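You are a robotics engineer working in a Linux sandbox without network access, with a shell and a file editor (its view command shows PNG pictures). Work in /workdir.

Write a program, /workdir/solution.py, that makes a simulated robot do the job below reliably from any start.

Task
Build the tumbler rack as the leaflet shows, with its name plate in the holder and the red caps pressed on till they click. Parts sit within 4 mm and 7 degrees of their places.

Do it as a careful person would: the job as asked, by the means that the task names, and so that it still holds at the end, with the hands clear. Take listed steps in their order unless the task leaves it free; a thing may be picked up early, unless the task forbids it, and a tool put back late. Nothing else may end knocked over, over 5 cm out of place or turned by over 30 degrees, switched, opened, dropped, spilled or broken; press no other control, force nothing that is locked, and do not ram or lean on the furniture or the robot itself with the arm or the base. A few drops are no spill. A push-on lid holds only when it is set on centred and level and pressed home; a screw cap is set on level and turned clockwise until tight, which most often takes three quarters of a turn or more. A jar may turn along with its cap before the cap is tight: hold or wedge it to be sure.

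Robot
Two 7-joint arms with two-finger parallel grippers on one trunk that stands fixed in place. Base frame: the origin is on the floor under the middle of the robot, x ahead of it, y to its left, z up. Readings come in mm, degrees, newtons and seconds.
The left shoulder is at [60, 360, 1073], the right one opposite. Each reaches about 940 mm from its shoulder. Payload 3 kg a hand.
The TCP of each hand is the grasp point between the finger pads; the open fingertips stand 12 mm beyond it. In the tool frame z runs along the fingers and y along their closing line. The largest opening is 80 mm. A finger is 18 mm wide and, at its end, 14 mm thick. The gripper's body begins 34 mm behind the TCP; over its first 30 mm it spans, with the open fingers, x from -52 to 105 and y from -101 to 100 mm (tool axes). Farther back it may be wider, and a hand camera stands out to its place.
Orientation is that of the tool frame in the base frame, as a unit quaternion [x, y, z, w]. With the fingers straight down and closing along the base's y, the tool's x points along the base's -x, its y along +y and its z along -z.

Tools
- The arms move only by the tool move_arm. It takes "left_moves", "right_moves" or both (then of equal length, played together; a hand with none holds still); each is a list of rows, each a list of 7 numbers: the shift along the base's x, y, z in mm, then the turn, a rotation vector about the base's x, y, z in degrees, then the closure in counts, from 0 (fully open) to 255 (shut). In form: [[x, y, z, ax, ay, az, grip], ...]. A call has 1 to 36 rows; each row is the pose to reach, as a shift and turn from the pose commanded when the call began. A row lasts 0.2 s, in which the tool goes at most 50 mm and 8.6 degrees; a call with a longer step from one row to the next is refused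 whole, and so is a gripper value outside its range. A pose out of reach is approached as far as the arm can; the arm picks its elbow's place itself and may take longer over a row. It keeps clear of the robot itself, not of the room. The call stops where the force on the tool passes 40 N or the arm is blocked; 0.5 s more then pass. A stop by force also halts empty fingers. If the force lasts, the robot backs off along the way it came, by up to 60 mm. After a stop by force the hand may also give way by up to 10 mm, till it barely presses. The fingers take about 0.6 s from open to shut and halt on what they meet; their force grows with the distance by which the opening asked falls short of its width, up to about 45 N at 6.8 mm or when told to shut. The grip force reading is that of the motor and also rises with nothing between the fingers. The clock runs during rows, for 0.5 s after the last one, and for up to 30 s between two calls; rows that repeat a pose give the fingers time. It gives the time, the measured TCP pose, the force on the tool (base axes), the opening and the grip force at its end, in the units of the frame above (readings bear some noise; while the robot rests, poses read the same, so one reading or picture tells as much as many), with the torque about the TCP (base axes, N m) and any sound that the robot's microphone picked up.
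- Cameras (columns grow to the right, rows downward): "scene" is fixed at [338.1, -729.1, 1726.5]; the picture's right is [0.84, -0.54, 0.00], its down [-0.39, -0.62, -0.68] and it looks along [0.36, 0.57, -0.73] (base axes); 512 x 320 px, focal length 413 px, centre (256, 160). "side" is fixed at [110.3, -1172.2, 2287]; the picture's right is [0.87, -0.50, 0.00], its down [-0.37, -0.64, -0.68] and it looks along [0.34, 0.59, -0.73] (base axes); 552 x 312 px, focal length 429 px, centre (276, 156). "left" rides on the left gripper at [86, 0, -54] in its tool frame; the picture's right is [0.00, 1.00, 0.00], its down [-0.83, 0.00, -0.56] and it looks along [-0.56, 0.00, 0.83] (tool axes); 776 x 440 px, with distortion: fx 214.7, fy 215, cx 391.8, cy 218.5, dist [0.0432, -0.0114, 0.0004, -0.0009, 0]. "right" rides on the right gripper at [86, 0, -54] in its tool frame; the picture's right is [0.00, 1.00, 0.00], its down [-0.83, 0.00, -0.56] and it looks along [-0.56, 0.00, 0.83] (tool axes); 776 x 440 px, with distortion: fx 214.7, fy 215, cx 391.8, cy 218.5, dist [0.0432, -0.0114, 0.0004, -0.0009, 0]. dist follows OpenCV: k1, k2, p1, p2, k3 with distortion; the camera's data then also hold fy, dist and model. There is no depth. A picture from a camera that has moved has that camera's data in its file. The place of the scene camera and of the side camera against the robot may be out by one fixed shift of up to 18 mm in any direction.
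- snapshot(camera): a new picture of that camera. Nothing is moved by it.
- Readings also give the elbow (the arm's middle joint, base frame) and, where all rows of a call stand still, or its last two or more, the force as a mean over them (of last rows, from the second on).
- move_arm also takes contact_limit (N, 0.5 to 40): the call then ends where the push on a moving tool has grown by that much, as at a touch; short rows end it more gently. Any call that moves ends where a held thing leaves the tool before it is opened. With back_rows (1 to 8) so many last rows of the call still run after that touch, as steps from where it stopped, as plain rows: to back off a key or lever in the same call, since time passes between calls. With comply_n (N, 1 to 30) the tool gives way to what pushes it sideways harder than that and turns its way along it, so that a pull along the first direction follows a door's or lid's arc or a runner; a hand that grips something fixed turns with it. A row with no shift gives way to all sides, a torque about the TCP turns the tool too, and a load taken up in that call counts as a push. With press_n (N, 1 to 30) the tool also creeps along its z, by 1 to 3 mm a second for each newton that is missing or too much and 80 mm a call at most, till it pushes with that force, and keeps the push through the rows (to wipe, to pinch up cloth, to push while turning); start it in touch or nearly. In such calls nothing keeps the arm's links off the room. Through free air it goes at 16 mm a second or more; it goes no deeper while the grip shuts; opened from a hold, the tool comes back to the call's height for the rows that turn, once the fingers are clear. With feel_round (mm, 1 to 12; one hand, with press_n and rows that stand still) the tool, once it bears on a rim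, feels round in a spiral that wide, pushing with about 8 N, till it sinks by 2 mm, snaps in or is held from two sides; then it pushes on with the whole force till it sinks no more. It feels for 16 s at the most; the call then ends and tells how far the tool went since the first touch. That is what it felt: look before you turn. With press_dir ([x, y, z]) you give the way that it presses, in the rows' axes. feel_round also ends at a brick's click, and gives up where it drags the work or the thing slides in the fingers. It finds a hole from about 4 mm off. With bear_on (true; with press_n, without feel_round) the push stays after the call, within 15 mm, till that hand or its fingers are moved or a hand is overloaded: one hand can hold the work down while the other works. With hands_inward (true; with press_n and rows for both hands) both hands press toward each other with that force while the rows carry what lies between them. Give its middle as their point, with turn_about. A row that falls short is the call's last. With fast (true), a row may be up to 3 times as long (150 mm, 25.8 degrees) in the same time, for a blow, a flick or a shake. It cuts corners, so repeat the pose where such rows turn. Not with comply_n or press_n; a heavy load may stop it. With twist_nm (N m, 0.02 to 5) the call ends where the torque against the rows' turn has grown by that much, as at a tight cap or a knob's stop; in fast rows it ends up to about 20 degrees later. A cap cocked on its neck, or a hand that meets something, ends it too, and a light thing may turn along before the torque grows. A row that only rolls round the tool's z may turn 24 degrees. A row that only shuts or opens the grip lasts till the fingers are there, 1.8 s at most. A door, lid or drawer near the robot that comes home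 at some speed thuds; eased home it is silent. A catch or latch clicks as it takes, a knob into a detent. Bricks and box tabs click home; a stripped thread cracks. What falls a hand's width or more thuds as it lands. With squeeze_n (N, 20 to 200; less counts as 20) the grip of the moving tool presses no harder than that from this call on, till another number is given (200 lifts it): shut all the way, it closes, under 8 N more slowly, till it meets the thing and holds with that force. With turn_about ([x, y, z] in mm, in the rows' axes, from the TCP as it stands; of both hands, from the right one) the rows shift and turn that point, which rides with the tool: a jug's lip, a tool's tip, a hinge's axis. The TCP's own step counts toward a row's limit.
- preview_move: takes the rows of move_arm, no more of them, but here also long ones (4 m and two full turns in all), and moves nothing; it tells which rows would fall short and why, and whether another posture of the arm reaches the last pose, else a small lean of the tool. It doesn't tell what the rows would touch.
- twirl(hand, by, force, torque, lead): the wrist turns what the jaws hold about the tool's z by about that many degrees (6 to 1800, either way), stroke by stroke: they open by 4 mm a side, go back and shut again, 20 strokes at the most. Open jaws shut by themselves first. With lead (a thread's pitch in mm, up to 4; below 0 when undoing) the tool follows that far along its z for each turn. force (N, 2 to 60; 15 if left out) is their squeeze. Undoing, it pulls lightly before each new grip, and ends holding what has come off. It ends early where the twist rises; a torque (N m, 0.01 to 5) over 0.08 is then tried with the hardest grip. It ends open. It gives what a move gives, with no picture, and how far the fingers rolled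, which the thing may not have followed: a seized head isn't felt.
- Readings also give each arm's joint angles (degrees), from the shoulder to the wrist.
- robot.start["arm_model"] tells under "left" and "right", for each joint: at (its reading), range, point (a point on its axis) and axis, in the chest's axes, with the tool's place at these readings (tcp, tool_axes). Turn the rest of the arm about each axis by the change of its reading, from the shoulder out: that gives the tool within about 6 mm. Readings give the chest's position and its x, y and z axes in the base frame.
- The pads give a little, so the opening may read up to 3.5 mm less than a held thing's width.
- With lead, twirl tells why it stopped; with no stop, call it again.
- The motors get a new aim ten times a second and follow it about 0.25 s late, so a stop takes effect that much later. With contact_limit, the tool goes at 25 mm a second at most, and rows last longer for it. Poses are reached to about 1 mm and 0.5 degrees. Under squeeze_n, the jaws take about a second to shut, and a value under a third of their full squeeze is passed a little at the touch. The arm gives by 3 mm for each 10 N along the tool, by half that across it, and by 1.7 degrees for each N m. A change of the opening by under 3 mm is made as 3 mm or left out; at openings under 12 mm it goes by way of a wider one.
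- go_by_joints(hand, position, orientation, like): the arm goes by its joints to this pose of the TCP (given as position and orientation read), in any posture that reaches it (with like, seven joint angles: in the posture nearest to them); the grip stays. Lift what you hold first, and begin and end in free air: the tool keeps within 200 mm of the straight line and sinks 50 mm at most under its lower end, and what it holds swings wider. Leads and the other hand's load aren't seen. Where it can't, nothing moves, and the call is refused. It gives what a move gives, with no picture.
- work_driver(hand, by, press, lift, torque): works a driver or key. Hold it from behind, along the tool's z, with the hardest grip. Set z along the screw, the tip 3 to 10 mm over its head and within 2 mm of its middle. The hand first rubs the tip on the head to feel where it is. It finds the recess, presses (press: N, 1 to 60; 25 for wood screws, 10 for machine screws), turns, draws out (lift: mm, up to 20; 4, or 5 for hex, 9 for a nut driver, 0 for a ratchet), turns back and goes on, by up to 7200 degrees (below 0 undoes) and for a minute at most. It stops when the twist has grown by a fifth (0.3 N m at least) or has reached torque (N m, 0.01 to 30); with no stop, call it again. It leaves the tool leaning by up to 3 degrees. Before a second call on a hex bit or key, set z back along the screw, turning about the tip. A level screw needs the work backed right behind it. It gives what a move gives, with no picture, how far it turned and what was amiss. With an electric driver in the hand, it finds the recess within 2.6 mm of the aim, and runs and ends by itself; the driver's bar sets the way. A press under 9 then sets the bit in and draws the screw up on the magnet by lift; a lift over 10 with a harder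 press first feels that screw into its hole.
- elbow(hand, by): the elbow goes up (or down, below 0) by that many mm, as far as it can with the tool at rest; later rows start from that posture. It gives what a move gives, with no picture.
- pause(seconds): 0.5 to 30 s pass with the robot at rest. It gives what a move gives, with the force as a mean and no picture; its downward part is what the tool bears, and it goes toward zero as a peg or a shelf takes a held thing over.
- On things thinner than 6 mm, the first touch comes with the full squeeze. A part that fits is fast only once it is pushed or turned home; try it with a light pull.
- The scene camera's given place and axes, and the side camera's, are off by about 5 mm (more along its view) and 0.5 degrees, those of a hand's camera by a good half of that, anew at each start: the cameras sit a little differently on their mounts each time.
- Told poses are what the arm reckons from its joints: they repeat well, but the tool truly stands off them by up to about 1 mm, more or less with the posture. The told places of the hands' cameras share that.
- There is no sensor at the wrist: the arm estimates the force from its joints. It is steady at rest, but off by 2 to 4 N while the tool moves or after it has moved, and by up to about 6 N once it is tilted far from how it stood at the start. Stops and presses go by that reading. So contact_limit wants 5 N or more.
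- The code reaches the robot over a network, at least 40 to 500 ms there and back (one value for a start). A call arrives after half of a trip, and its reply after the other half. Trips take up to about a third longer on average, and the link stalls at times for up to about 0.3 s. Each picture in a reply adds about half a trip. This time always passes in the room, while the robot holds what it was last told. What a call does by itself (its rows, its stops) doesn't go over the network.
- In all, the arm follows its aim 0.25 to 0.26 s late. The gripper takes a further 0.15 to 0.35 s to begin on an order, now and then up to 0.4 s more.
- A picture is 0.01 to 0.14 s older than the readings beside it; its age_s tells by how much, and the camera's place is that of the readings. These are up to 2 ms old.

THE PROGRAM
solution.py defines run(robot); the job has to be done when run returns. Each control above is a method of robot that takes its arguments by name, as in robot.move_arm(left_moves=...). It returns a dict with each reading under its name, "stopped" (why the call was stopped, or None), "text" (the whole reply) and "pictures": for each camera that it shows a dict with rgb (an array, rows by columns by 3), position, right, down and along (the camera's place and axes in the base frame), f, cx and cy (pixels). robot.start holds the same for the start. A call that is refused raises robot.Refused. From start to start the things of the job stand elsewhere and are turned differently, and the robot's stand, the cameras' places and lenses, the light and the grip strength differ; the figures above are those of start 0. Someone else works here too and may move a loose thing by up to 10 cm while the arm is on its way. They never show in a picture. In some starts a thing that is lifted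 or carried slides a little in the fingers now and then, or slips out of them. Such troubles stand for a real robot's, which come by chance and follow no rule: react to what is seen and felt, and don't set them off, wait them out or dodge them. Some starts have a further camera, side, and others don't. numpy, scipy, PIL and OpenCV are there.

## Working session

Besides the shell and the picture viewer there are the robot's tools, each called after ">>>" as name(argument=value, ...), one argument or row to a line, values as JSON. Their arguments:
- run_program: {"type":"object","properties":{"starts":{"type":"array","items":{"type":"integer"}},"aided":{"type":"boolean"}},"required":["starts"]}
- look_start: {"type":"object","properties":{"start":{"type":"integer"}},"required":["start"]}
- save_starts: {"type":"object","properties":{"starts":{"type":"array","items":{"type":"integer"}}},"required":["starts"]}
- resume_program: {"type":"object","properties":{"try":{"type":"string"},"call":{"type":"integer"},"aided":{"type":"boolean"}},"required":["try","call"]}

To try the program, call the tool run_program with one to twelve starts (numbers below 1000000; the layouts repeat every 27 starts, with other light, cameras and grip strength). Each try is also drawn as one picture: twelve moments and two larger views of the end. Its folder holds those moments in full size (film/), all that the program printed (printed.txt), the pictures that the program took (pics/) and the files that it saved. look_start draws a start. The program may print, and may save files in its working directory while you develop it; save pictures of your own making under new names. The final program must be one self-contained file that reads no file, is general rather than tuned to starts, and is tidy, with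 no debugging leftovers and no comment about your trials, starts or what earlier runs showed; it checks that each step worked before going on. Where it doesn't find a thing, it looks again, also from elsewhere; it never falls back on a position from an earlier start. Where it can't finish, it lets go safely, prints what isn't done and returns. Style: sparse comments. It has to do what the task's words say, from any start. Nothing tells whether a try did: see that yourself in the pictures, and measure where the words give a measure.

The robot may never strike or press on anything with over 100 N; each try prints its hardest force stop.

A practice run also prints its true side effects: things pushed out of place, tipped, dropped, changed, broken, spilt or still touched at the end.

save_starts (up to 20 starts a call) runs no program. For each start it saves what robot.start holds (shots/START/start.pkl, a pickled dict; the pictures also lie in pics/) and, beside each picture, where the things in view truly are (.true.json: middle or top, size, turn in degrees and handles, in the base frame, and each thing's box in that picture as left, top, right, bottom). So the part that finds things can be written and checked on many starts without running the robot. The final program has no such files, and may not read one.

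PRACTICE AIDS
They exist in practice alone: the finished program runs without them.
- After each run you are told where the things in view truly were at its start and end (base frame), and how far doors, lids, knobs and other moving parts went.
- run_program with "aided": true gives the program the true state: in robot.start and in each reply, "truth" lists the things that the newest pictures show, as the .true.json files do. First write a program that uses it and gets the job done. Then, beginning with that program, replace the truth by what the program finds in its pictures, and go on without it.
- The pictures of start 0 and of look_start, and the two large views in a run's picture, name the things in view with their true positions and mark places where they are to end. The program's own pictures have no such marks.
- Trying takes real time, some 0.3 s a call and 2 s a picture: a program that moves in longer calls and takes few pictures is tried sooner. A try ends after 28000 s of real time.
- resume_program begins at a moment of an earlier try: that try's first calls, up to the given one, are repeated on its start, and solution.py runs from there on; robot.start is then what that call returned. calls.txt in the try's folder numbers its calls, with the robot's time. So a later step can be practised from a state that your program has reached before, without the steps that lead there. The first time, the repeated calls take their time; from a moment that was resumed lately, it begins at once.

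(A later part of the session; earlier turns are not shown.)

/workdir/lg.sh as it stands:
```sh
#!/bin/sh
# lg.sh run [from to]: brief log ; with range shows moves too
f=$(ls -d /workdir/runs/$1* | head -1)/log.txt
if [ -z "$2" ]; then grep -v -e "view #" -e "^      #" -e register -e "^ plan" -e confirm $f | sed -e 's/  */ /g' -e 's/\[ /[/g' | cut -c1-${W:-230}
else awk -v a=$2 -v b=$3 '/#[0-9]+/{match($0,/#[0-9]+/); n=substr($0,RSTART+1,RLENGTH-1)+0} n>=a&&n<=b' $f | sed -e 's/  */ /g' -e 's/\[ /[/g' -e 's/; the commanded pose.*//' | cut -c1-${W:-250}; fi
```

```bash
cd /workdir; cat src/30_view.py src/40_find.py
```

```text
# ---------------------------------------------------------------- pictures

COLOURS = {"tan": (40, 22, 0.13, 0.62), "red": (2, 13, 0.3, 1), "green": (135, 35, 0.25, 1),
           "yellow": (47, 14, 0.5, 1), "blue": (220, 25, 0.3, 1)}  # hue, its spread, least and most saturation
MOUNT = shift(86, 0, -54) @ turn(Y * -34.16) @ turn(Z * 90)


def finger_boxes(gap):
    half = gap / 2
    return join(box(-w, w, s * half, s * (half + thick), z0, z1) for s in (-1, 1)
                for w, thick, z0, z1 in ((9, 12, 0, 12.3), (9, 14, -8, 0), (10, 17, -13, -8), (10.5, 26.5, -36, -13)))


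@functools.cache
def hand_boxes(gap):
    return join([finger_boxes(gap), box(-18, 18, -102, 102, -52, -34), box(-26, 26, -104, 104, -126, -52),
                 box(-53, -26, -20, 20, -88, -46.5), box(26, 80, -10, 10, -98, -66),
                 placed(MOUNT, box(-22, 22, -13, 13, -25, -2)), box(-46, 46, -46, 46, -260, -100)])


class View:
    def __init__(self, picture, camera, screens=NO_BOXES):
        self.picture, self.camera, self.screens = picture, camera, screens
        self.rgb = cv2.GaussianBlur(np.asarray(picture["rgb"], np.float32), (0, 0), 0.6)

    def hsv(self):
        high, low = self.rgb.max(-1), self.rgb.min(-1)
        grey = self.rgb[(high < 235) & (high > 70) & (high - low < 0.2 * high)]
        cast = np.median(grey / grey.mean(-1, keepdims=True), 0) if len(grey) else 1
        return cv2.cvtColor(np.float32(self.rgb / cast / 255), cv2.COLOR_RGB2HSV).transpose(2, 0, 1)

    def mask(self, colour):
        hue, saturation, value = self.hsv
        middle, spread, least, most = COLOURS[colour]
        return (abs(wrap(hue - middle)) < spread) & (saturation > least) & (saturation <= most) & (value > 0.06)

    def rays(self):
        """Unit rays in the camera's frame, one for each block of 2 x 2 pixels."""
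        picture = self.picture
        lens = np.array([[picture["f"], 0, picture["cx"]], [0, picture["fy"], picture["cy"]], [0, 0, 1.0]])
        pixels = np.mgrid[1:self.rgb.shape[0]:2, 1:self.rgb.shape[1]:2][::-1].reshape(2, -1).T.astype(float)
        flat = cv2.undistortPoints(pixels[:, None].copy(), lens, np.array(picture["dist"]))[:, 0]
        return unit(np.c_[flat, np.ones(len(flat))])

    def distances(self, boxes):
        """Per pixel, the distance to the nearest of the boxes."""
        rows, columns = self.rgb.shape[:2]
        free = free_sight(self.eye, self.rays @ self.camera[:3, :3].T, boxes).reshape(rows // 2, -1)
        return cv2.resize(free, (columns, rows), interpolation=cv2.INTER_NEAREST)

    def shows(self, boxes):
        return self.distances(boxes) < 2000

    @property
    def eye(self):
        return self.camera[:3, 3]

    def project(self, points):
        """Pixels of the points, and which of them lie in the picture."""
        local = (points - self.eye) @ self.camera[:3, :3]
        depth = np.maximum(local[..., 2], 1e-3)
        x, y = np.clip(local[..., 0] / depth, -3, 3), np.clip(local[..., 1] / depth, -3, 3)
        k1, k2, p1, p2, k3 = self.picture["dist"]
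        r2 = x * x + y * y
        bulge = 1 + r2 * (k1 + r2 * (k2 + r2 * k3))
        u = self.picture["f"] * (x * bulge + 2 * p1 * x * y + p2 * (r2 + 2 * x * x))
        v = self.picture["fy"] * (y * bulge + p1 * (r2 + 2 * y * y) + 2 * p2 * x * y)
        u, v = u + self.picture["cx"] - 0.5, v + self.picture["cy"] - 0.5
        rows, columns = self.rgb.shape[:2]
        return np.stack([u, v], -1), (depth > 10) & (r2 < 3.6) & (u > 4) & (u < columns - 5) & (v > 4) & (v < rows - 5)

    def sees(self, points, screens=NO_BOXES):
        pixels, clear = self.project(points)
        clear[clear] = ~hidden(points[clear], self.eye, join([self.screens, screens]))
        return pixels, clear


def sample(image, pixels):
    flat = pixels.reshape(-1, 2).astype(np.float32)
    padded = np.resize(flat, (-(-max(len(flat), 1) // 512), 512, 2))
    values = cv2.remap(image, padded, None, cv2.INTER_LINEAR, borderMode=cv2.BORDER_REPLICATE)
    return values.reshape(-1, *image.shape[2:])[:len(flat)].reshape(*pixels.shape[:-1], *image.shape[2:])


def visible_edges(view, shape, pose, screens):
    edges = placed_edges(pose, shape.edges)
    sight = unit(view.eye - edges[:, :3])
    first, second = (sight * edges[:, 6:9]).sum(1), (sight * edges[:, 9:12]).sum(1)
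    index = np.nonzero((np.maximum(first, second) > 0.05) & view.project(edges[:, :3])[1]
                       & (np.abs((sight * edges[:, 3:6]).sum(1)) < 0.97))[0]
    lifted = edges[index, :3] + 0.5 * (edges[index, 6:9] + edges[index, 9:12])
    return index[~hidden(lifted, view.eye, join([view.screens, screens, placed(pose, shape.boxes)]))]


class Trace:
    """The picture's edges that lie near the edges of a shape."""

    def __init__(self, view, shape, pose, index, reach):
        edges = placed_edges(pose, shape.edges[index])
        self.view, self.index, self.points = view, index, shape.edges[index, :3]
        self.pixels = view.project(edges[:, :3])[0]
        along = unit(view.project(edges[:, :3] + 0.2 * edges[:, 3:6])[0] - self.pixels)
        self.normals = np.c_[-along[:, 1], along[:, 0]]
        inward = view.project(edges[:, :3] - 0.2 * edges[:, 9:12])[0] - self.pixels
        self.normals *= np.where((inward * self.normals).sum(1) < 0, -1, 1)[:, None]
        offsets = np.arange(-2 * reach - 2, 2 * reach + 3) / 2
        profile = sample(view.rgb, self.pixels[:, None] + offsets[:, None] * self.normals[:, None])
        change = profile[:, 2:] - profile[:, :-2]
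        slope = np.where(edges[:, 12:] != 0, edges[:, 12:] * change.mean(-1), norm(change) / 3 ** 0.5)
        before, here, after = slope[:, :-2], slope[:, 1:-1], slope[:, 2:]
        peak = (here > before) & (here >= after) & (here > 3) & (here > 0.25 * here.max(1, keepdims=True, initial=0))
        self.found = np.where(peak, offsets[2:-2] + 0.25 * (after - before) / np.maximum(2 * here - before - after, 1e-6), 1e3)
        self.strength = np.clip(here / 10, 0, 1)

    def misses(self, pose):
        """Per sample: how far the nearest edge lies from it in pixels, and how plain that edge is."""
        now = ((self.view.project(apply(pose, self.points))[0] - self.pixels) * self.normals).sum(1)
        best = np.abs(self.found - now[:, None]).argmin(1)
        rows = np.arange(len(best))
        return self.found[rows, best] - now, self.strength[rows, best]

    def slopes(self, pose, pivot):
        points = apply(pose, self.points)
        pixels = self.view.project(points[:, None] + np.vstack([np.zeros(3), 0.1 * np.eye(3)]))[0]
        by_shift = ((pixels[:, 1:] - pixels[:, :1]) * self.normals[:, None]).sum(-1) / 0.1
        return np.hstack([by_shift, np.radians(np.cross(points - pivot, by_shift))])


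class Fit:
    """Fits a shape's edges to pictures; slack is the doubt on the guess along and about the frame's axes."""

    def __init__(self, shape, guess, views, slack, screens=NO_BOXES, reaches=(5, 3, 2), frame=None, play=0.3):
        frame = shift(*guess[:3, 3]) if frame is None else frame
        axes = np.kron(np.eye(2), frame[:3, :3])
        prior = np.diag(1 / np.r_[slack, np.full(3 * len(views), play)] ** 2)
        state, pose, normal = np.zeros(len(prior)), guess, prior
        for reach in reaches:
            traces = [Trace(v, shape, pose, visible_edges(v, shape, pose, screens), reach) for v in views]
            for width in (0.7 * reach, 0.5 * reach, 0.35 * reach, 0.25 * reach):
                normal, pull = prior.copy(), -prior @ state
                for k, trace in enumerate(traces):
                    own = np.r_[0:6, 6 + 3 * k:9 + 3 * k]
                    seen = moved(pose, state[own[6:]])
                    miss, strength = trace.misses(seen)
                    slopes = trace.slopes(seen, frame[:3, 3] + axes[:3, :3] @ state[:3])
                    slopes = np.hstack([slopes @ axes, slopes[:, :3]])
                    weight = strength / (1 + (miss / width) ** 2) ** 2 / max(width, 1.0) ** 2
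                    normal[np.ix_(own, own)] += slopes.T @ (slopes * weight[:, None])
                    pull[own] += slopes.T @ (weight * miss)
                state += np.linalg.solve(normal, pull)
                pose = moved(frame, axes @ state[:6]) @ inv(frame) @ guess
        self.pose, self.traces, self.state = pose, traces, state
        self.doubt = np.sqrt(np.diag(np.linalg.inv(normal))[:6])
        hits = [trace.misses(moved(pose, state[6 + 3 * k:9 + 3 * k])) for k, trace in enumerate(traces)]
        hits = [np.minimum(1, 2 * strength) * np.exp(-(miss / 0.9) ** 2) for miss, strength in hits]
        self.scores = [h.sum() / max(len(h), 12) for h in hits]
        self.count = sum(len(h) for h in hits)
        self.score = sum(h.sum() for h in hits) / max(self.count, 20)


# ---------------------------------------------------------------- finding things

def lattice(low, high, step):
    return np.stack(np.meshgrid(*[np.arange(a, b + 0.01, step) for a, b in zip(low, high)], indexing="ij"), -1)


def best_fit(fits):
    return max(fits, key=lambda fit: fit.score)


def polished(shape, fit_from, guesses, ways=range(6)):
    """The best fit from the guesses, jolted along and about the shape's axes while that betters it."""
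    half = shape.high - shape.middle
    jolts = np.diag(np.r_[5, 5, 5, np.degrees(5 / np.maximum(np.roll(half, 1), np.roll(half, 2)))])[list(ways)]
    best = best_fit(map(fit_from, guesses))
    for _ in range(5):
        middle = best.pose @ shift(*shape.middle)
        new = best_fit(fit_from(middle @ moved(np.eye(4), jolt) @ shift(*-shape.middle)) for jolt in [*jolts, *-jolts])
        if new.score < best.score + 0.005:
            break
        best = new
    return best


def match_pattern(views, measure, height, pattern, radius, yaws, across):
    """Poses on the table, best first, at which pattern(x, y) matches a measure of the pictures at a height."""
    points = lattice((440, across[0], TABLE + height), (1020, across[1], TABLE + height), 2.0)[:, :, 0]
    image = 0
    for view in views:
        pixels, clear = view.sees(points)
        image = image + measure(view, pixels) * clear
    local = lattice((-radius, -radius, 0), (radius, radius, 0), 2.0)[:, :, 0]
    found = []
    for yaw in yaws:
        x, y, _ = apply(turn(Z * -yaw), local).transpose(2, 0, 1)
        match = cv2.filter2D(np.float32(image), -1, np.float32(pattern(x, y)), borderType=cv2.BORDER_CONSTANT)
        peaks = np.argwhere(match == ndimage.maximum_filter(match, 7))
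        for at in map(tuple, peaks[np.argsort(-match[tuple(peaks.T)])[:6]]):
            found.append((match[at], upright(*points[at][:2], TABLE, yaw)))
    return [pose for _, pose in sorted(found, key=lambda f: -f[0])]


def contrast(view, pixels):
    light = np.log(sample(view.rgb, pixels).mean(-1) + 15)
    return np.clip(light - cv2.GaussianBlur(light, (0, 0), 5), -0.25, 0.25)


def whiteness(view, pixels):
    """From -1 for dark grey to 1 for the table's white; 0 for colours."""
    saturation, value = (sample(channel, pixels) for channel in view.hsv[1:])
    return np.clip(6 * (value / np.percentile(view.hsv[2], 92) - 0.72), -1, 1) * (saturation < 0.17)


def on_right_bars(fit_from, fit):
    """A fit to the floor's grid may be out by whole bars; steps on while that betters it."""
    for _ in range(4):
        other = best_fit(fit_from(fit.pose @ shift(*step)) for step in fourfold([(GRID, 0), (GRID, GRID)]))
        if other.score < fit.score + 0.02 or other.count < 200:
            break
        fit = other
    return fit


def find_floor(view, shape=FLOOR, yaw=0.0):
    """Seeks the floor's grid all over one picture; its turn is found within 45 degrees of yaw."""
    def bars(x, y):
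        waves = np.maximum(np.cos(x * 2 * np.pi / GRID), np.cos(y * 2 * np.pi / GRID))
        return (waves - 0.4) * (np.maximum(abs(x), abs(y)) < 108)

    def fit_from(pose):
        return Fit(shape, pose, [view], (5, 5, 4, 0.5, 0.5, 2), reaches=(3, 2, 2))

    guesses = match_pattern([view], contrast, FLOOR_TOP, bars, 156, yaw + np.arange(-45, 45, 1.5), (-340, 340))[:6]
    return on_right_bars(fit_from, best_fit(map(fit_from, guesses)))


def find_mat(views, across, screens):
    def dark_patch(x, y):
        out = np.maximum(abs(x) - MAT.high[0], abs(y) - MAT.high[1])
        return np.sign(out) * (abs(out) < 14)

    guess = match_pattern(views, whiteness, MAT_TOP, dark_patch, 220, np.arange(-16, 17), across)[0]
    return polished(MAT, lambda pose: Fit(MAT, pose, views, (4, 4, 0.1, 0.01, 0.01, 2), screens, (4, 2)),
                    [guess @ shift(y=y) for y in (-12, -6, 0, 6, 12)], (0, 1, 5))


def find_table_corner(views, across):
    """The table's front right corner."""
    def corner(x, y):
        within = np.minimum(x, y)
        return np.sign(within) * (abs(within) < 20)

    return match_pattern(views, whiteness, 0, corner, 250, [0], across)[0][:2, 3]


def grid_seen(view, floor):
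    """The pixels of the floor's grid, and those at which its holes do show."""
    holes = np.zeros(view.rgb.shape[:2], np.float32)
    for x, y in itertools.product(np.arange(-4.5, 5) * GRID, repeat=2):
        pixels, within = view.project(apply(floor, [(*at, FLOOR_TOP) for at in square(GRID / 2 - 3, x, y)]))
        if within.all():
            cv2.fillConvexPoly(holes, np.int32(pixels.round()), 1)

    def near(image):
        return cv2.GaussianBlur(image, (0, 0), 4)

    dark, light = near(holes) - holes, view.hsv[2] - near(view.hsv[2])
    grid = cv2.morphologyEx(holes, cv2.MORPH_CLOSE, np.ones((13, 13))) > 0
    return grid, grid & (near(dark * light) > 0.4 * np.sqrt(near(dark ** 2) * near(light ** 2)))


def colour_evidence(view, colour, same):
    """Per pixel: whether it speaks for or against a further thing of that colour."""
    mask = view.mask(colour)
    image = np.where(mask, ~view.shows(grown(same, 1)), -1.5)
    image[(view.rgb.min(-1) > 250) & ndimage.binary_closing(mask, iterations=5) & ~mask] = 0
    return image


def white_evidence(view, table, things, unknown):
    """The same for a thing as white as the table, which shows by edges that the darker things do not explain."""
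    def morphed(image, operation, size):
        return cv2.morphologyEx(np.float32(image), operation, cv2.getStructuringElement(cv2.MORPH_ELLIPSE, (size, size)))

    _, saturation, value = view.hsv
    bare, unknown = view.shows(table) & ~view.shows(things), view.shows(join([view.screens, unknown]))
    plain = morphed(bare, cv2.MORPH_GRADIENT, 11) + morphed(unknown, cv2.MORPH_DILATE, 11) == 0
    grey = np.clip((0.14 - cv2.blur(saturation, (3, 3))) / 0.05, 0, 1)
    light = morphed(np.maximum(grey * value / np.percentile(value, 92), 0.5), cv2.MORPH_OPEN, 3)
    edges = plain & (morphed(np.log(light), cv2.MORPH_GRADIENT, 3) > 0.08)
    return np.where(morphed(edges, cv2.MORPH_CLOSE, 41) > 0, grey, -1.5 * plain)


def likely_poses(shape, views, images, space, level):
    """Lists of poses (standing, lying, leaning) in which the shape lies within its colour in all the pictures."""
    def votes(points, least=-2):
        total = 0
        for view, image in zip(views, images):
            pixels, within = view.project(points)
            vote, limit = np.moveaxis(sample(image, pixels), -1, 0)
            total = total + np.maximum(vote, least) * within * (norm(points - view.eye) < limit)
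        return total

    def rate(poses):
        return votes(probes @ poses[:, :3, :3].transpose(0, 2, 1) + poses[:, None, :3, 3], -2 * (weights > 0)) @ weights

    def likeliest(points, count):
        return points[np.argsort(-votes(points))[:count]]

    def scattered(points, rolls):
        poses = np.tile(np.eye(4), (len(rolls), 1, 1))
        poses[:, :3, :3] = Rotation.from_euler("xz", np.c_[rolls, random.uniform(0, 360, len(rolls))], True).as_matrix()
        poses[:, :3, 3] = random.choice(likeliest(points, len(rolls) // 5), len(rolls))
        return poses

    def across(points):
        """A pose that lies along a flat patch of the points."""
        first = random.choice(points)
        near = points[norm(points - first) < 1.6 * radius] - first
        patch = near[abs(near @ unit(np.cross(*random.choice(near, 2)))) < 6]
        _, short, long = np.linalg.eigh(np.cov(patch.T, bias=True))[1].T
        return np.vstack([np.c_[long, np.cross(short, long), short, first + patch.mean(0)], [0, 0, 0, 1]])

    def refined(pose, stiffness):
        up = pose[2, :3]
        for size in np.geomspace(max(4, radius / 10), 0.7, 14):
            tries = np.tile(pose, (120, 1, 1))
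            spins = Rotation.from_rotvec(random.normal(0, size, (119, 3)) / arms)
            tries[1:, :3, :3] = pose[:3, :3] @ spins.as_matrix()
            tries[1:, :3, 3] += random.normal(0, size, (119, 3))
            rates = rate(tries) - stiffness * norm(tries[:, 2, :3] - up)
            pose = tries[rates.argmax()]
        return rates.max(), pose @ shift(*-centre)

    random = np.random.default_rng(0)
    centre, radius = (shape.skin.min(0) + shape.skin.max(0)) / 2, norm(shape.size) / 2
    probes, arms = np.vstack([shape.skin, shape.halo]) - centre, np.sqrt(radius ** 2 - shape.size ** 2 / 4)
    weights = np.array([sign / len(points) for sign, points in ((1, shape.skin), (-1, shape.halo)) for _ in points])
    feet = space[space[:, 2] == TABLE]
    feet[:, 2] = level(feet)
    count = 20000 if shape in PANELS else 8000
    leaning = scattered(space, random.uniform(0, 360, count))
    if shape in PANELS:
        clouds = [likeliest(space, size) for size in (300, 800, 2000)]
        leaning = np.concatenate([leaning, [across(cloud) for cloud in clouds * 400]])
    for poses, stiffness in ((scattered(feet + Z * centre[2], np.zeros(count)), 0.5),
                             (scattered(feet + Z * (centre[1] + shape.high[1]), np.full(count, 90)), 0.5), (leaning, 0)):
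        poses, found = poses[np.argsort(-rate(poses))], []
        while len(poses) and len(found) < (4 if stiffness else 8):
            found.append(refined(poses[0], stiffness))
            poses = poses[norm(poses[:, :3, 3] - poses[0, :3, 3]) > 28]
        yield [pose for rating, pose in sorted(found, key=lambda f: -f[0]) if rating > 0.2]


def upmost_axis(pose):
    axes = np.vstack([pose[:3, :3].T, -pose[:3, :3].T])
    return axes[axes[:, 2].argmax()]


def rested(shape, pose, level):
    """The nearest pose in which the shape rests flat on what is under it."""
    up = upmost_axis(pose)
    flat = moved(pose @ shift(*shape.middle), np.r_[0, 0, 0, unit(np.cross(up, Z)) * np.degrees(np.arccos(min(up[2], 1)))])
    height = level(flat[:3, 3])
    flat = flat @ shift(*-shape.middle)
    return shift(z=height - apply(flat, corners(shape.boxes))[:, 2].min()) @ flat


def either_end(shape, pose):
    ends = [pose] if shape in (CAP, PLATE) else [pose, pose @ shape.swung(X * 180, Z * (58 if shape is POST else 39))]
    return [end for end in ends if shape is not POST or tilt_of(end) < 165]


def variants(shape, pose, level):
    """Poses that the colour alone does not tell from this one."""
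    if shape is CAP:
        level_pose = shift(*apply(pose, CAP.middle) - CAP.middle)
        return [pose] + [level_pose @ CAP.swung([*lean, 0]) for lean in [(0, 0), *circle(20, 6)]]
    if shape is PLATE:
        spun = [pose @ PLATE.swung(Y * spin) for spin in range(0, 180, 15)]
        return spun + [rested(shape, p, level) @ shift(*off) for p in spun[::6] for off in CORNERS * (4, 2, 4)]
    ends = either_end(shape, pose)
    if shape is POST:
        return [p @ turn(Z * yaw) for end in ends for p in (end, rested(shape, end, level)) for yaw in range(0, 80, 22)]
    return [end @ shift(x) for end in ends for x in (-14, -7, 0, 7, 14)]


def lettering(pose, views, screens):
    """How plainly the plate's name shows as a dark line; below zero if it shows as on a plate upside down."""
    ink = np.zeros(2)
    for view in views:
        facing = unit(view.eye - apply(pose, PLATE.middle)) @ pose[:3, 1]
        points = [(x, 2.5 * np.sign(facing), z + beside) for z in (37.5, 12.5) for beside in (-7, 0, 7) for x in range(-22, 23, 2)]
        pixels, clear = view.sees(apply(pose, points), grown(screens, 1))
        below, line, above = np.log(sample(view.hsv[2], pixels) + 0.02).reshape(2, 3, -1).swapaxes(0, 1)
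        ink += facing ** 2 * np.median(np.clip((below + above) / 2 - line, 0, 0.3) * clear.reshape(2, 3, -1).all(1), 1)
    LOG('  ink', ink * 100)  # DEV
    return (ink[0] - ink[1]) * (ink.max() > 5 * ink.min())


def right_way_up(pose, views):
    """A cap's rims look the same either way up; the hole in its underside tells."""
    if tilt_of(pose) > 90:
        pose = pose @ CAP.swung(X * 180, Z * 6)
    points = [(x, y, 12) for x, y in [*circle(3, 8), *circle(10, 8)]]
    hole = 0.0
    for view in views:
        pixels, clear = view.sees(apply(pose, points))
        light = sample(view.hsv[2], pixels)
        facing = max(0, unit(view.eye - pose[:3, 3]) @ pose[:3, 2]) ** 2 * clear.all()
        hole += facing * np.sign(0.85 * np.sort(light[8:])[1] - light[:8].min())
    return pose @ CAP.swung(X * 180, Z * 6) if hole > 0 else pose


def fit_loose(shape, guesses, views, screens, level):
    """Fits a loose part, as resting flat unless a leaning pose suits the pictures clearly better."""
    def fit_from(pose, slack=(3, 3, 3, 8, 8, 8)):
        return Fit(shape, pose, views, slack, screens, (4, 2), shift(*apply(pose, shape.middle)))

    flat = polished(shape, lambda pose: fit_from(rested(shape, pose, level), (4, 4, 1, 0.5, 0.5, 8)), guesses)
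    leaning = polished(shape, fit_from, [*guesses, flat.pose]) if flat.score < 0.8 else flat
    return leaning if leaning.score > flat.score + 0.1 else flat


def clamped(shape, held, gap):
    """The nearest pose in the tool's frame that pads at this gap allow."""
    if abs(held[1, 2]) > 0.7:
        return held @ shift(z=inv(held)[2, 3] - shape.middle[2]) if abs(held[1, 2]) > 0.99 else held
    pinch = apply(inv(held), (0, 0, 0))
    across = held[1, :3].copy()
    across[2] = 0
    widths = (shape.high - shape.low)[:2]
    flat = np.argmax(abs(across))
    if shape is not CAP and abs(gap - widths[flat]) < 1.5:
        across[1 - flat] = 0
    across = unit(across)
    spin = Rotation.align_vectors([Y], [held[:3, :3] @ across])[0].as_rotvec(degrees=True)
    return shift(y=pinch @ across) @ turn(spin) @ held


def fit_held(shape, held, tool, gap, views, screens, play=0.3):
    """Fits a part in the fingers, where it may have slid or swung."""
    def fit_from(pose):
        return Fit(shape, tool @ clamped(shape, inv(tool) @ pose, gap), views, (2, 0.7, 4, twist, 6, twist), screens,
                   frame=plumb, play=play)

    plumb = tool @ turn(Y * np.degrees(np.arctan2(tool[2, 0], tool[2, 2])))
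    twist = 4 if shape is POST and gap > 29.5 or abs(held[1, 2]) > 0.7 else 0.8
    guesses = [raised(tool @ turn(Y * swing) @ held, -sag) for sag in range(0, 30, 7) for swing in (0, -12, 12)]
    still = fit_from(tool @ held)
    slid = polished(shape, fit_from, guesses, (0, 1, 2, 4) if shape in PANELS else range(6 if shape.period else 5))
    LOG('  still', still.score, 'slid', slid.score)  # DEV
    return still if (slid.score - still.score) * slid.count < 3 else slid


def coloured(shape, pose, views, screens):
    """The share of the shape's visible skin that shows its colour."""
    if shape.colour not in COLOURS:
        return 0.5
    seen = [(view, *view.sees(apply(pose, shape.skin), screens)) for view in views]
    shown = np.concatenate([sample(np.float32(view.mask(shape.colour)), pixels)[clear] for view, pixels, clear in seen])
    return shown.sum() / max(len(shown), 1)


def is_there(shape, fit, views, screens):
    return fit.score > 0.38 and fit.score + coloured(shape, fit.pose, views, screens) > 1.1


def calibrate(sightings):
    """The cameras' mounts, the floor's pose and the misfit, from (hand, tool pose, floor as its camera saw it)."""
    def unpack(x):
        return {hand: moved(MOUNT, x[6 * k:6 * k + 6]) for k, hand in enumerate(HANDS)}, upright(*x[12:])

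    def misses(x):
        mounts, floor = unpack(x)
        steps = [step_between(floor, tool @ mounts[hand] @ seen) / [0.8, 0.8, 0.8, 0.15, 0.15, 0.15]
                 for hand, tool, seen in sightings]
        return np.r_[np.ravel(steps), x[:12] / np.tile([3, 3, 3, 0.4, 0.4, 0.4], 2), (x[14] - TABLE) / 0.5]

    first = sightings[0][1] @ MOUNT @ sightings[0][2]
    result = least_squares(misses, np.r_[np.zeros(12), first[:3, 3], yaw_of(first)], loss="soft_l1", f_scale=2)
    LOG('calib', result.x, abs(result.fun[:6 * len(sightings)]).max())  # DEV
    return *unpack(result.x), abs(result.fun[:6 * len(sightings)]).max()
```

```bash
cd /workdir; W=260 ./lg.sh 029_start7 12 45 | cut -c1-260 | head -70
```

```text
 view #12 left
holder [5.1 1. 0.2 0.4]
calib [-1.1 -0.1 -1.8 0.1 -0. 0.1 0.7 -2. 2.2 0.3 -0.1 0.2 781.6 24.2 740. -0. ] 1.02
mat [771.3 347.7 740. ] yaw -2.9 tilt 0.0 0.62
mat [770.2 -283.3 740. ] yaw 0.9 tilt 0.0 0.73
 found upper divider [766.3 239.1 748. ] yaw -2.8 tilt 0.1 0.82 614 0.88 0 []
 found upper divider [767.9 270.2 748.3] yaw -2.8 tilt 0.1 0.87 514 0.82 0 []
 found lower divider [769.3 301.2 748.2] yaw -2.8 tilt 0.1 0.81 685 0.85 0 []
 found lower divider [770.7 332.4 748.4] yaw -2.8 tilt 0.1 0.81 645 0.67 0 []
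 found rack wall [772.2 363.2 748.9] yaw -2.9 tilt 0.0 0.80 586 0.71 0 []
 found rack wall [773.6 394.2 749. ] yaw -2.9 tilt 0.1 0.85 421 1.00 0 []
 found rack wall [775.2 425.2 748.9] yaw -2.9 tilt 0.0 0.79 389 0.97 0 []
 found rack wall [776.6 455.3 748.9] yaw -2.8 tilt 0.6 0.87 267 0.98 0 []
 found name plate [680.6 -285.1 748.4] yaw 91.0 tilt 0.1 0.93 246 0.50 0 []
 found corner post [825.6 -356.4 748.2] yaw 14.0 tilt 0.1 0.88 623 0.98 0 []
 found corner post [859.1 -188.8 749.6] yaw -179.2 tilt 0.1 0.87 638 0.96 0 []
 found corner post [904.1 -393.1 748.1] yaw -108.5 tilt 0.1 0.82 467 0.95 0 []
 found corner post [959.7 -307.5 740. ] yaw -79.1 tilt 0.1 0.79 507 0.97 0 []
 found post cap [770.9 -314.2 748.5] yaw -2.6 tilt 0.0 0.93 142 0.98 0 []
 found post cap [802.4 -161.7 748.4] yaw -7.8 tilt 0.1 0.91 145 0.97 0 []
 found post cap [792.5 -407.8 748.6] yaw -5.3 tilt 0.0 0.90 112 0.97 0 []
 found post cap [769.9 -252.2 748.4] yaw -10.3 tilt 0.0 0.90 153 0.99 0 []
MARK 12 103 s real
floor off [-85.6 -24.2 0. 0. 0. 0. ]
 #13 t44 l 9 [742.3 24.2 886. ] [-0. -0. -0.] err [-0. -0.3 -0.4 0. 0. -0.1] F [1. 0.3 1.5] M gap 68.00 q [26 51 0 68 0 61 26] 
 view #14 left
 register left 0.82 0.62 664 [-0.5 0. 0.4 -0. 0.1 -0. ]
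 #15 t45 l 4 [741.9 24.3 786. ] [-0. -0. -0.] err [0.3 -0.1 0.3 0. 0. -0. ] F [0.7 0.4 0.3] M gap 68.00 q [26 60 0 66 0 53 26] 
 #16 t47 l 1 [741.9 24.3 772. ] [-0. -0. -0.] err [-0.2 0.1 3.4 -0.1 0. -0. ] F [0.4 0.5 1.2] M [-0.02, 0.04, -0.04] gap 68.00 q [26 62 0 66 0 52 26] {'contact_limit': 6} stopped in row 1 (left hand): the force on the tool changed by as much as was asked
 #17 t50 l 14 [653.5 -0.9 775.4] [0. -0. 0.] err [1.6 -0.6 0.4 0. -0.3 -0.2] F [5. 1.7 10.8] M [0.21, 0.21, -0.34] gap 68.00 q [31 49 0 90 0 41 31] {'press_n': 10, 'press_dir': [0, 0, -1]} 
 #18 t51 l 3 [655.1 -1.5 892.4] [-0. -0. -0.] err [-2.2 1. -6.5 0. 0.2 0.1] F [1.8 0. -0.7] M gap 68.00 q [31 37 0 92 0 50 31] 
 view #19 left
 register left 0.87 0.52 627 [-46.7 33.8 0.5 0. 0.1 -1.2]
floor off [46.7 -33.8 0. 0. 0. 1.2]
 #20 t54 l 4 [610.1 34.6 886. ] [-0. -0. -1.] err [1. -0.5 0.2 0. 0. 0.6] F [0.3 -0.8 0. ] M gap 68.00 q [30 29 0 107 0 44 30] 
 view #21 left
 register left 0.85 0.62 665 [-0.5 -0.2 0.6 -0. 0.2 0.1]
 #22 t56 l 4 [609.6 34.4 786. ] [-0. -0. -1.] err [0.7 -0.3 0.4 0.1 0.2 -0. ] F [0.8 0.1 0.7] M gap 68.00 q [30 40 0 105 0 35 30] 
 #23 t57 l 1 [609.6 34.4 772. ] [-0. -0. -1.] err [1. -0.4 3.7 0.1 0.2 -0. ] F [0.7 0.7 0. ] M [-0.03, 0.16, -0.1] gap 68.00 q [30 41 0 105 0 34 30] {'contact_limit': 6} stopped in row 1 (left hand): the force on the tool changed by as much as was asked
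 #24 t59 l 9 [659.4 -2. 775.7] [0. -0. 0.] err [-22.4 13.7 0.1 0. 0.1 -0.6] F [0. 0.2 0. ] M [0.08, -0.05, -0.11] gap 68.00 q [31 46 0 96 0 38 31] {'press_n': 10, 'press_dir': [0, 0, -1]} stopped in row 7 (left hand): the force on the tool passed its limit at 
 #25 t60 l 3 [637. 11.7 892.4] [0. 0. -1.] err [0.2 0.2 -0.6 -0. -0.1 -0. ] F [0.3 0.2 -0.4] M gap 68.00 q [31 34 0 98 0 49 31] 
 view #26 left
 register left 0.85 0.62 672 [-21.9 15.3 0.5 0. 0.1 0.2]
floor off [21.9 -15.3 0. 0. 0. -0.2]
 #27 t61 l 1 [634.8 15.2 886. ] [0. -0. 0.] err [0.4 0.1 0.2 -0. 0.1 -0.3] F [0. 0.5 -0.1] M gap 68.00 q [31 34 0 99 0 48 31] 
 view #28 left
 register left 0.83 0.62 664 [-0.1 -0. 0.3 0.1 0.2 -0. ]
 #29 t63 l 4 [634.7 15.2 786. ] [0. -0. 0.] err [0.7 0.1 0.5 -0.1 -0. -0.2] F [1. -0.1 -0.1] M gap 68.00 q [30 44 0 97 0 38 31] 
 #30 t64 l 1 [634.7 15.2 772. ] [0. -0. 0.] err [-0. 0.4 3.7 -0. 0.1 -0.2] F [0.7 0.2 0.8] M [0.11, 0.2, -0.26] gap 68.00 q [30 45 0 97 0 38 31] {'contact_limit': 6} stopped in row 1 (left hand): the force on the tool changed by as much as was asked
 #31 t65 l 5 [659.5 -1.9 775.7] [-0. -0. -0.] err [-19.1 11.7 -0.1 0. 0.2 -0.1] F [0.3 0.6 0.1] M [-0.04, 0.08, -0.2] gap 68.00 q [31 46 0 95 0 39 31] {'press_n': 10, 'press_dir': [0, 0, -1]} stopped in row 3 (left hand): the force on the tool passed its limit
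 #32 t66 l 3 [640.4 9.8 892.2] [0. 0. -0.] err [0. -0.3 -0.3 0. 0. -0. ] F [0.9 0.3 -0.4] M gap 68.00 q [30 34 1 97 0 49 31] 
 view #33 left
 register left 0.84 0.62 675 [-22.2 15.2 0.4 0.1 0.3 0.1]
floor off [22.2 -15.2 0. 0. 0. -0.1]
 #34 t67 l 1 [634.6 15.1 886. ] [0. -0. 0.] err [0.5 -0.1 0.3 -0.1 0.2 -0.2] F [0.3 -0.4 0.5] M gap 68.00 q [30 34 1 99 0 48 31] 
 view #35 left
 register left 0.84 0.62 664 [0.2 -0.3 0.6 -0. 0.2 0. ]
 #36 t69 l 4 [634.8 14.8 786. ] [0. -0. 0.] err [-0.2 -0.1 -0.5 -0. 0.2 -0.2] F [0.4 0.9 -0.1] M gap 68.00 q [30 44 1 97 0 39 31] 
 #37 t70 l 1 [634.8 14.8 772. ] [0. -0. 0.] err [-0.4 -0.2 3.8 -0. 0.2 0.2] F [0. 1.2 0.9] M [0.07, 0.03, -0.15] gap 68.00 q [30 45 0 97 0 38 32] {'contact_limit': 6} stopped in row 1 (left hand): the force on the tool changed by as much as was asked
 #38 t72 l 5 [659.5 -1.9 775.8] [-0. -0. -0.] err [-16.2 9. 0. 0. 0.1 0. ] F [0.6 0. 1.2] M [0.13, -0.1, -0.02] gap 68.00 q [31 47 1 94 -1 39 32] {'press_n': 10, 'press_dir': [0, 0, -1]} stopped in row 4 (left hand): the force on the tool passed its limit at 4
 #39 t73 l 3 [643.3 7.1 892.4] [-0. 0. 0.] err [0. -0.6 -0.7 -0. -0. -0.1] F [1.8 0.2 -0.7] M gap 68.00 q [30 35 1 96 -1 50 32] 
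 view #40 left
 register left 0.84 0.62 675 [-22.3 15. 0.6 -0. 0.3 0. ]
floor off [22.3 -15. 0. 0. 0. -0. ]
 #41 t74 l 1 [634.5 15. 886. ] [0. -0. 0.] err [0.1 -0.1 -0.1 -0.1 -0. -0.2] F [1.3 -0.3 -0.2] M gap 68.00 q [30 34 1 99 0 48 31] 
 view #42 left
 register left 0.84 0.62 664 [0.1 -0.3 0.7 0. 0.2 0. ]
 #43 t76 l 4 [634.5 14.7 786. ] [0. -0. 0.] err [0.2 -0.4 -0.2 -0. 0.1 -0.2] F [0.1 0.2 -0.3] M gap 68.00 q [30 44 1 97 -1 38 31] 
 #44 t77 l 1 [634.5 14.7 772. ] [0. -0. 0.] err [0.1 -0.6 3.8 -0. 0. 0.3] F [0.7 0.1 1.6] M [-0.04, 0.05, -0.07] gap 68.00 q [30 45 1 97 -1 38 32] {'contact_limit': 6} stopped in row 1 (left hand): the force on the tool changed by as much as was asked
 #45 t78 l 5 [659.5 -1.8 775.8] [-0. -0. -0.] err [-21.2 14. -0.1 -0. 0. 0.3] F [0.2 -0.4 1.4] M [0.21, 0.04, -0.07] gap 68.00 q [30 46 1 96 -1 38 32] {'press_n': 10, 'press_dir': [0, 0, -1]} stopped in row 3 (left hand): the force on the tool passed its limit
```

```bash
cd /workdir; for r in runs/02[6-9]*; do echo -n "$r: "; grep "floor off" $r/log.txt | sed -e 's/floor off//' -e 's/  */ /g' | awk '{printf "%s | ", $0}' | cut -c1-220; echo; done
```

```text
runs/026_start0:  [-80.3 -38.9 0. 0. 0. -1. ] |  [-4.3 -2.5 0. 0. 0. -3. ] | 

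runs/026_start13:  [-77.1 -24.4 0. 0. 0. 8. ] |  [-3.5 -1.7 0. 0. 0. 0. ] | 

runs/026_start3:  [-83.3 -24.9 0. 0. 0. -0. ] |  [22.9 -3.4 0. 0. 0. -2.4] |  [-9.6 -0.3 0. 0. 0. 0.2] | 

runs/026_start7:  [-85.6 -24.2 0. 0. 0. 0. ] |  [-10.7 -0.6 0. 0. 0. 1.2] |  [0.5 2.9 0. 0. 0. 2.2] | 

runs/027_start55:  [-87.7 -2.7 0. 0. 0. 0.8] |  [-14.5 -0.8 0. 0. 0. -0.7] |  [-2.1 0.5 0. 0. 0. 0.2] | 

runs/027_start60:  [-85.6 23.5 0. 0. 0. 0.1] |  [-5.5 -2.5 0. 0. 0. -2.8] | 

runs/027_start64:  [-80.4 9.3 0. 0. 0. 7.2] |  [-2.4 0.9 0. 0. 0. 0.8] | 

runs/027_start66:  [-81.8 -30.2 0. 0. 0. -9.4] |  [-21.3 -7.8 0. 0. 0. -5. ] |  [-6.2 -1.2 0. 0. 0. -2.9] | 

runs/027_start73:  [-84.8 -46.6 0. 0. 0. -11. ] |  [-19.9 -10.7 0. 0. 0. -5.1] |  [-7.9 -3.5 0. 0. 0. -2.4] | 

runs/027_start74:  [-96.8 -39.2 0. 0. 0. 0.4] |  [-3.5 -3. 0. 0. 0. -1.2] | 

runs/027_start77:  [-82.8 31.1 0. 0. 0. -5.7] |  [-17.5 6.4 0. 0. 0. -1.5] |  [-4.8 2.2 0. 0. 0. 0.2] | 

runs/027_start86:  [-83.4 25.8 0. 0. 0. -0.1] |  [-16.5 6. 0. 0. 0. -0.1] |  [ 0.1 -0.6 0. 0. 0. -0.2] | 

runs/028_start11:  [-98.6 -26.9 0. 0. 0. -10.4] |  [-26.2 -9.8 0. 0. 0. -9. ] |  [-5.4 -3.7 0. 0. 0. -6.3] |  [-4.4 -4.1 0. 0. 0. -6.3] |  [-4.3 -4.3 0. 0. 0. -6.2] | 

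runs/028_start14:  [-83.7 -44.5 0. 0. 0. -6.3] |  [-14.5 -7.8 0. 0. 0. -3.1] |  [-0.2 -1.9 0. 0. 0. -2.3] | 

runs/028_start16:  [-82.6 -22.9 0. 0. 0. 0.1] |  [-7.5 -2.1 0. 0. 0. 1. ] | 

runs/028_start18:  [-39. 17.4 0. 0. 0. 11.9] |  [-0.9 3.4 0. 0. 0. 4.4] | 

runs/028_start2:  [-88.8 -38.5 0. 0. 0. 2.4] |  [-4.1 -4.7 0. 0. 0. -0.3] | 

runs/028_start4:  [-85.1 -24.1 0. 0. 0. -3.1] |  [ 8.2 -3.6 0. 0. 0. -1.6] |  [-7.7 -3.3 0. 0. 0. -1.9] | 

runs/028_start8:  [-83.6 41.4 0. 0. 0. -4.3] |  [-10.3 5.8 0. 0. 0. 0.4] |  [-5.7 1.5 0. 0. 0. -0.2] | 

runs/028_start9:  [-80.2 -13.5 0. 0. 0. 4.5] |  [-9.9 -2.8 0. 0. 0. -0.1] | 

runs/029_start1:  [-87.9 -3.1 0. 0. 0. 0.8] |  [-0.8 -1.6 0. 0. 0. -1. ] | 

runs/029_start10:  [-80.8 9.7 0. 0. 0. 7.2] |  [-0.6 -0.1 0. 0. 0. 0.3] | 

runs/029_start12:  [-80.1 -29.9 0. 0. 0. -9.4] |  [-14.3 -3.5 0. 0. 0. -3.7] |  [-1.7 -0.5 0. 0. 0. -1.5] | 

runs/029_start15:  [-86.6 -31.5 0. 0. 0. -3.2] |  [-31.7 -10.8 0. 0. 0. -1.8] |  [-5.9 -4.4 0. 0. 0. -2.5] | 

runs/029_start20:  [-96.8 -39. 0. 0. 0. 0.4] |  [-6.4 -1.4 0. 0. 0. -2.1] | 

runs/029_start3:  [-83.4 -24.7 0. 0. 0. 0. ] |  [-6.3 -3.2 0. 0. 0. -2.3] | 

runs/029_start5:  [-83.8 25. 0. 0. 0. 0. ] |  [-6.7 -1.5 0. 0. 0. -3.1] | 

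runs/029_start7:  [-85.6 -24.2 0. 0. 0. 0. ] |  [ 46.7 -33.8 0. 0. 0. 1.2] |  [ 21.9 -15.3 0. 0. 0. -0.2] |  [ 22.2 -15.2 0. 0. 0. -0.1] |  [ 22.3 -15. 0. 0. 0. -0. ] | 
```

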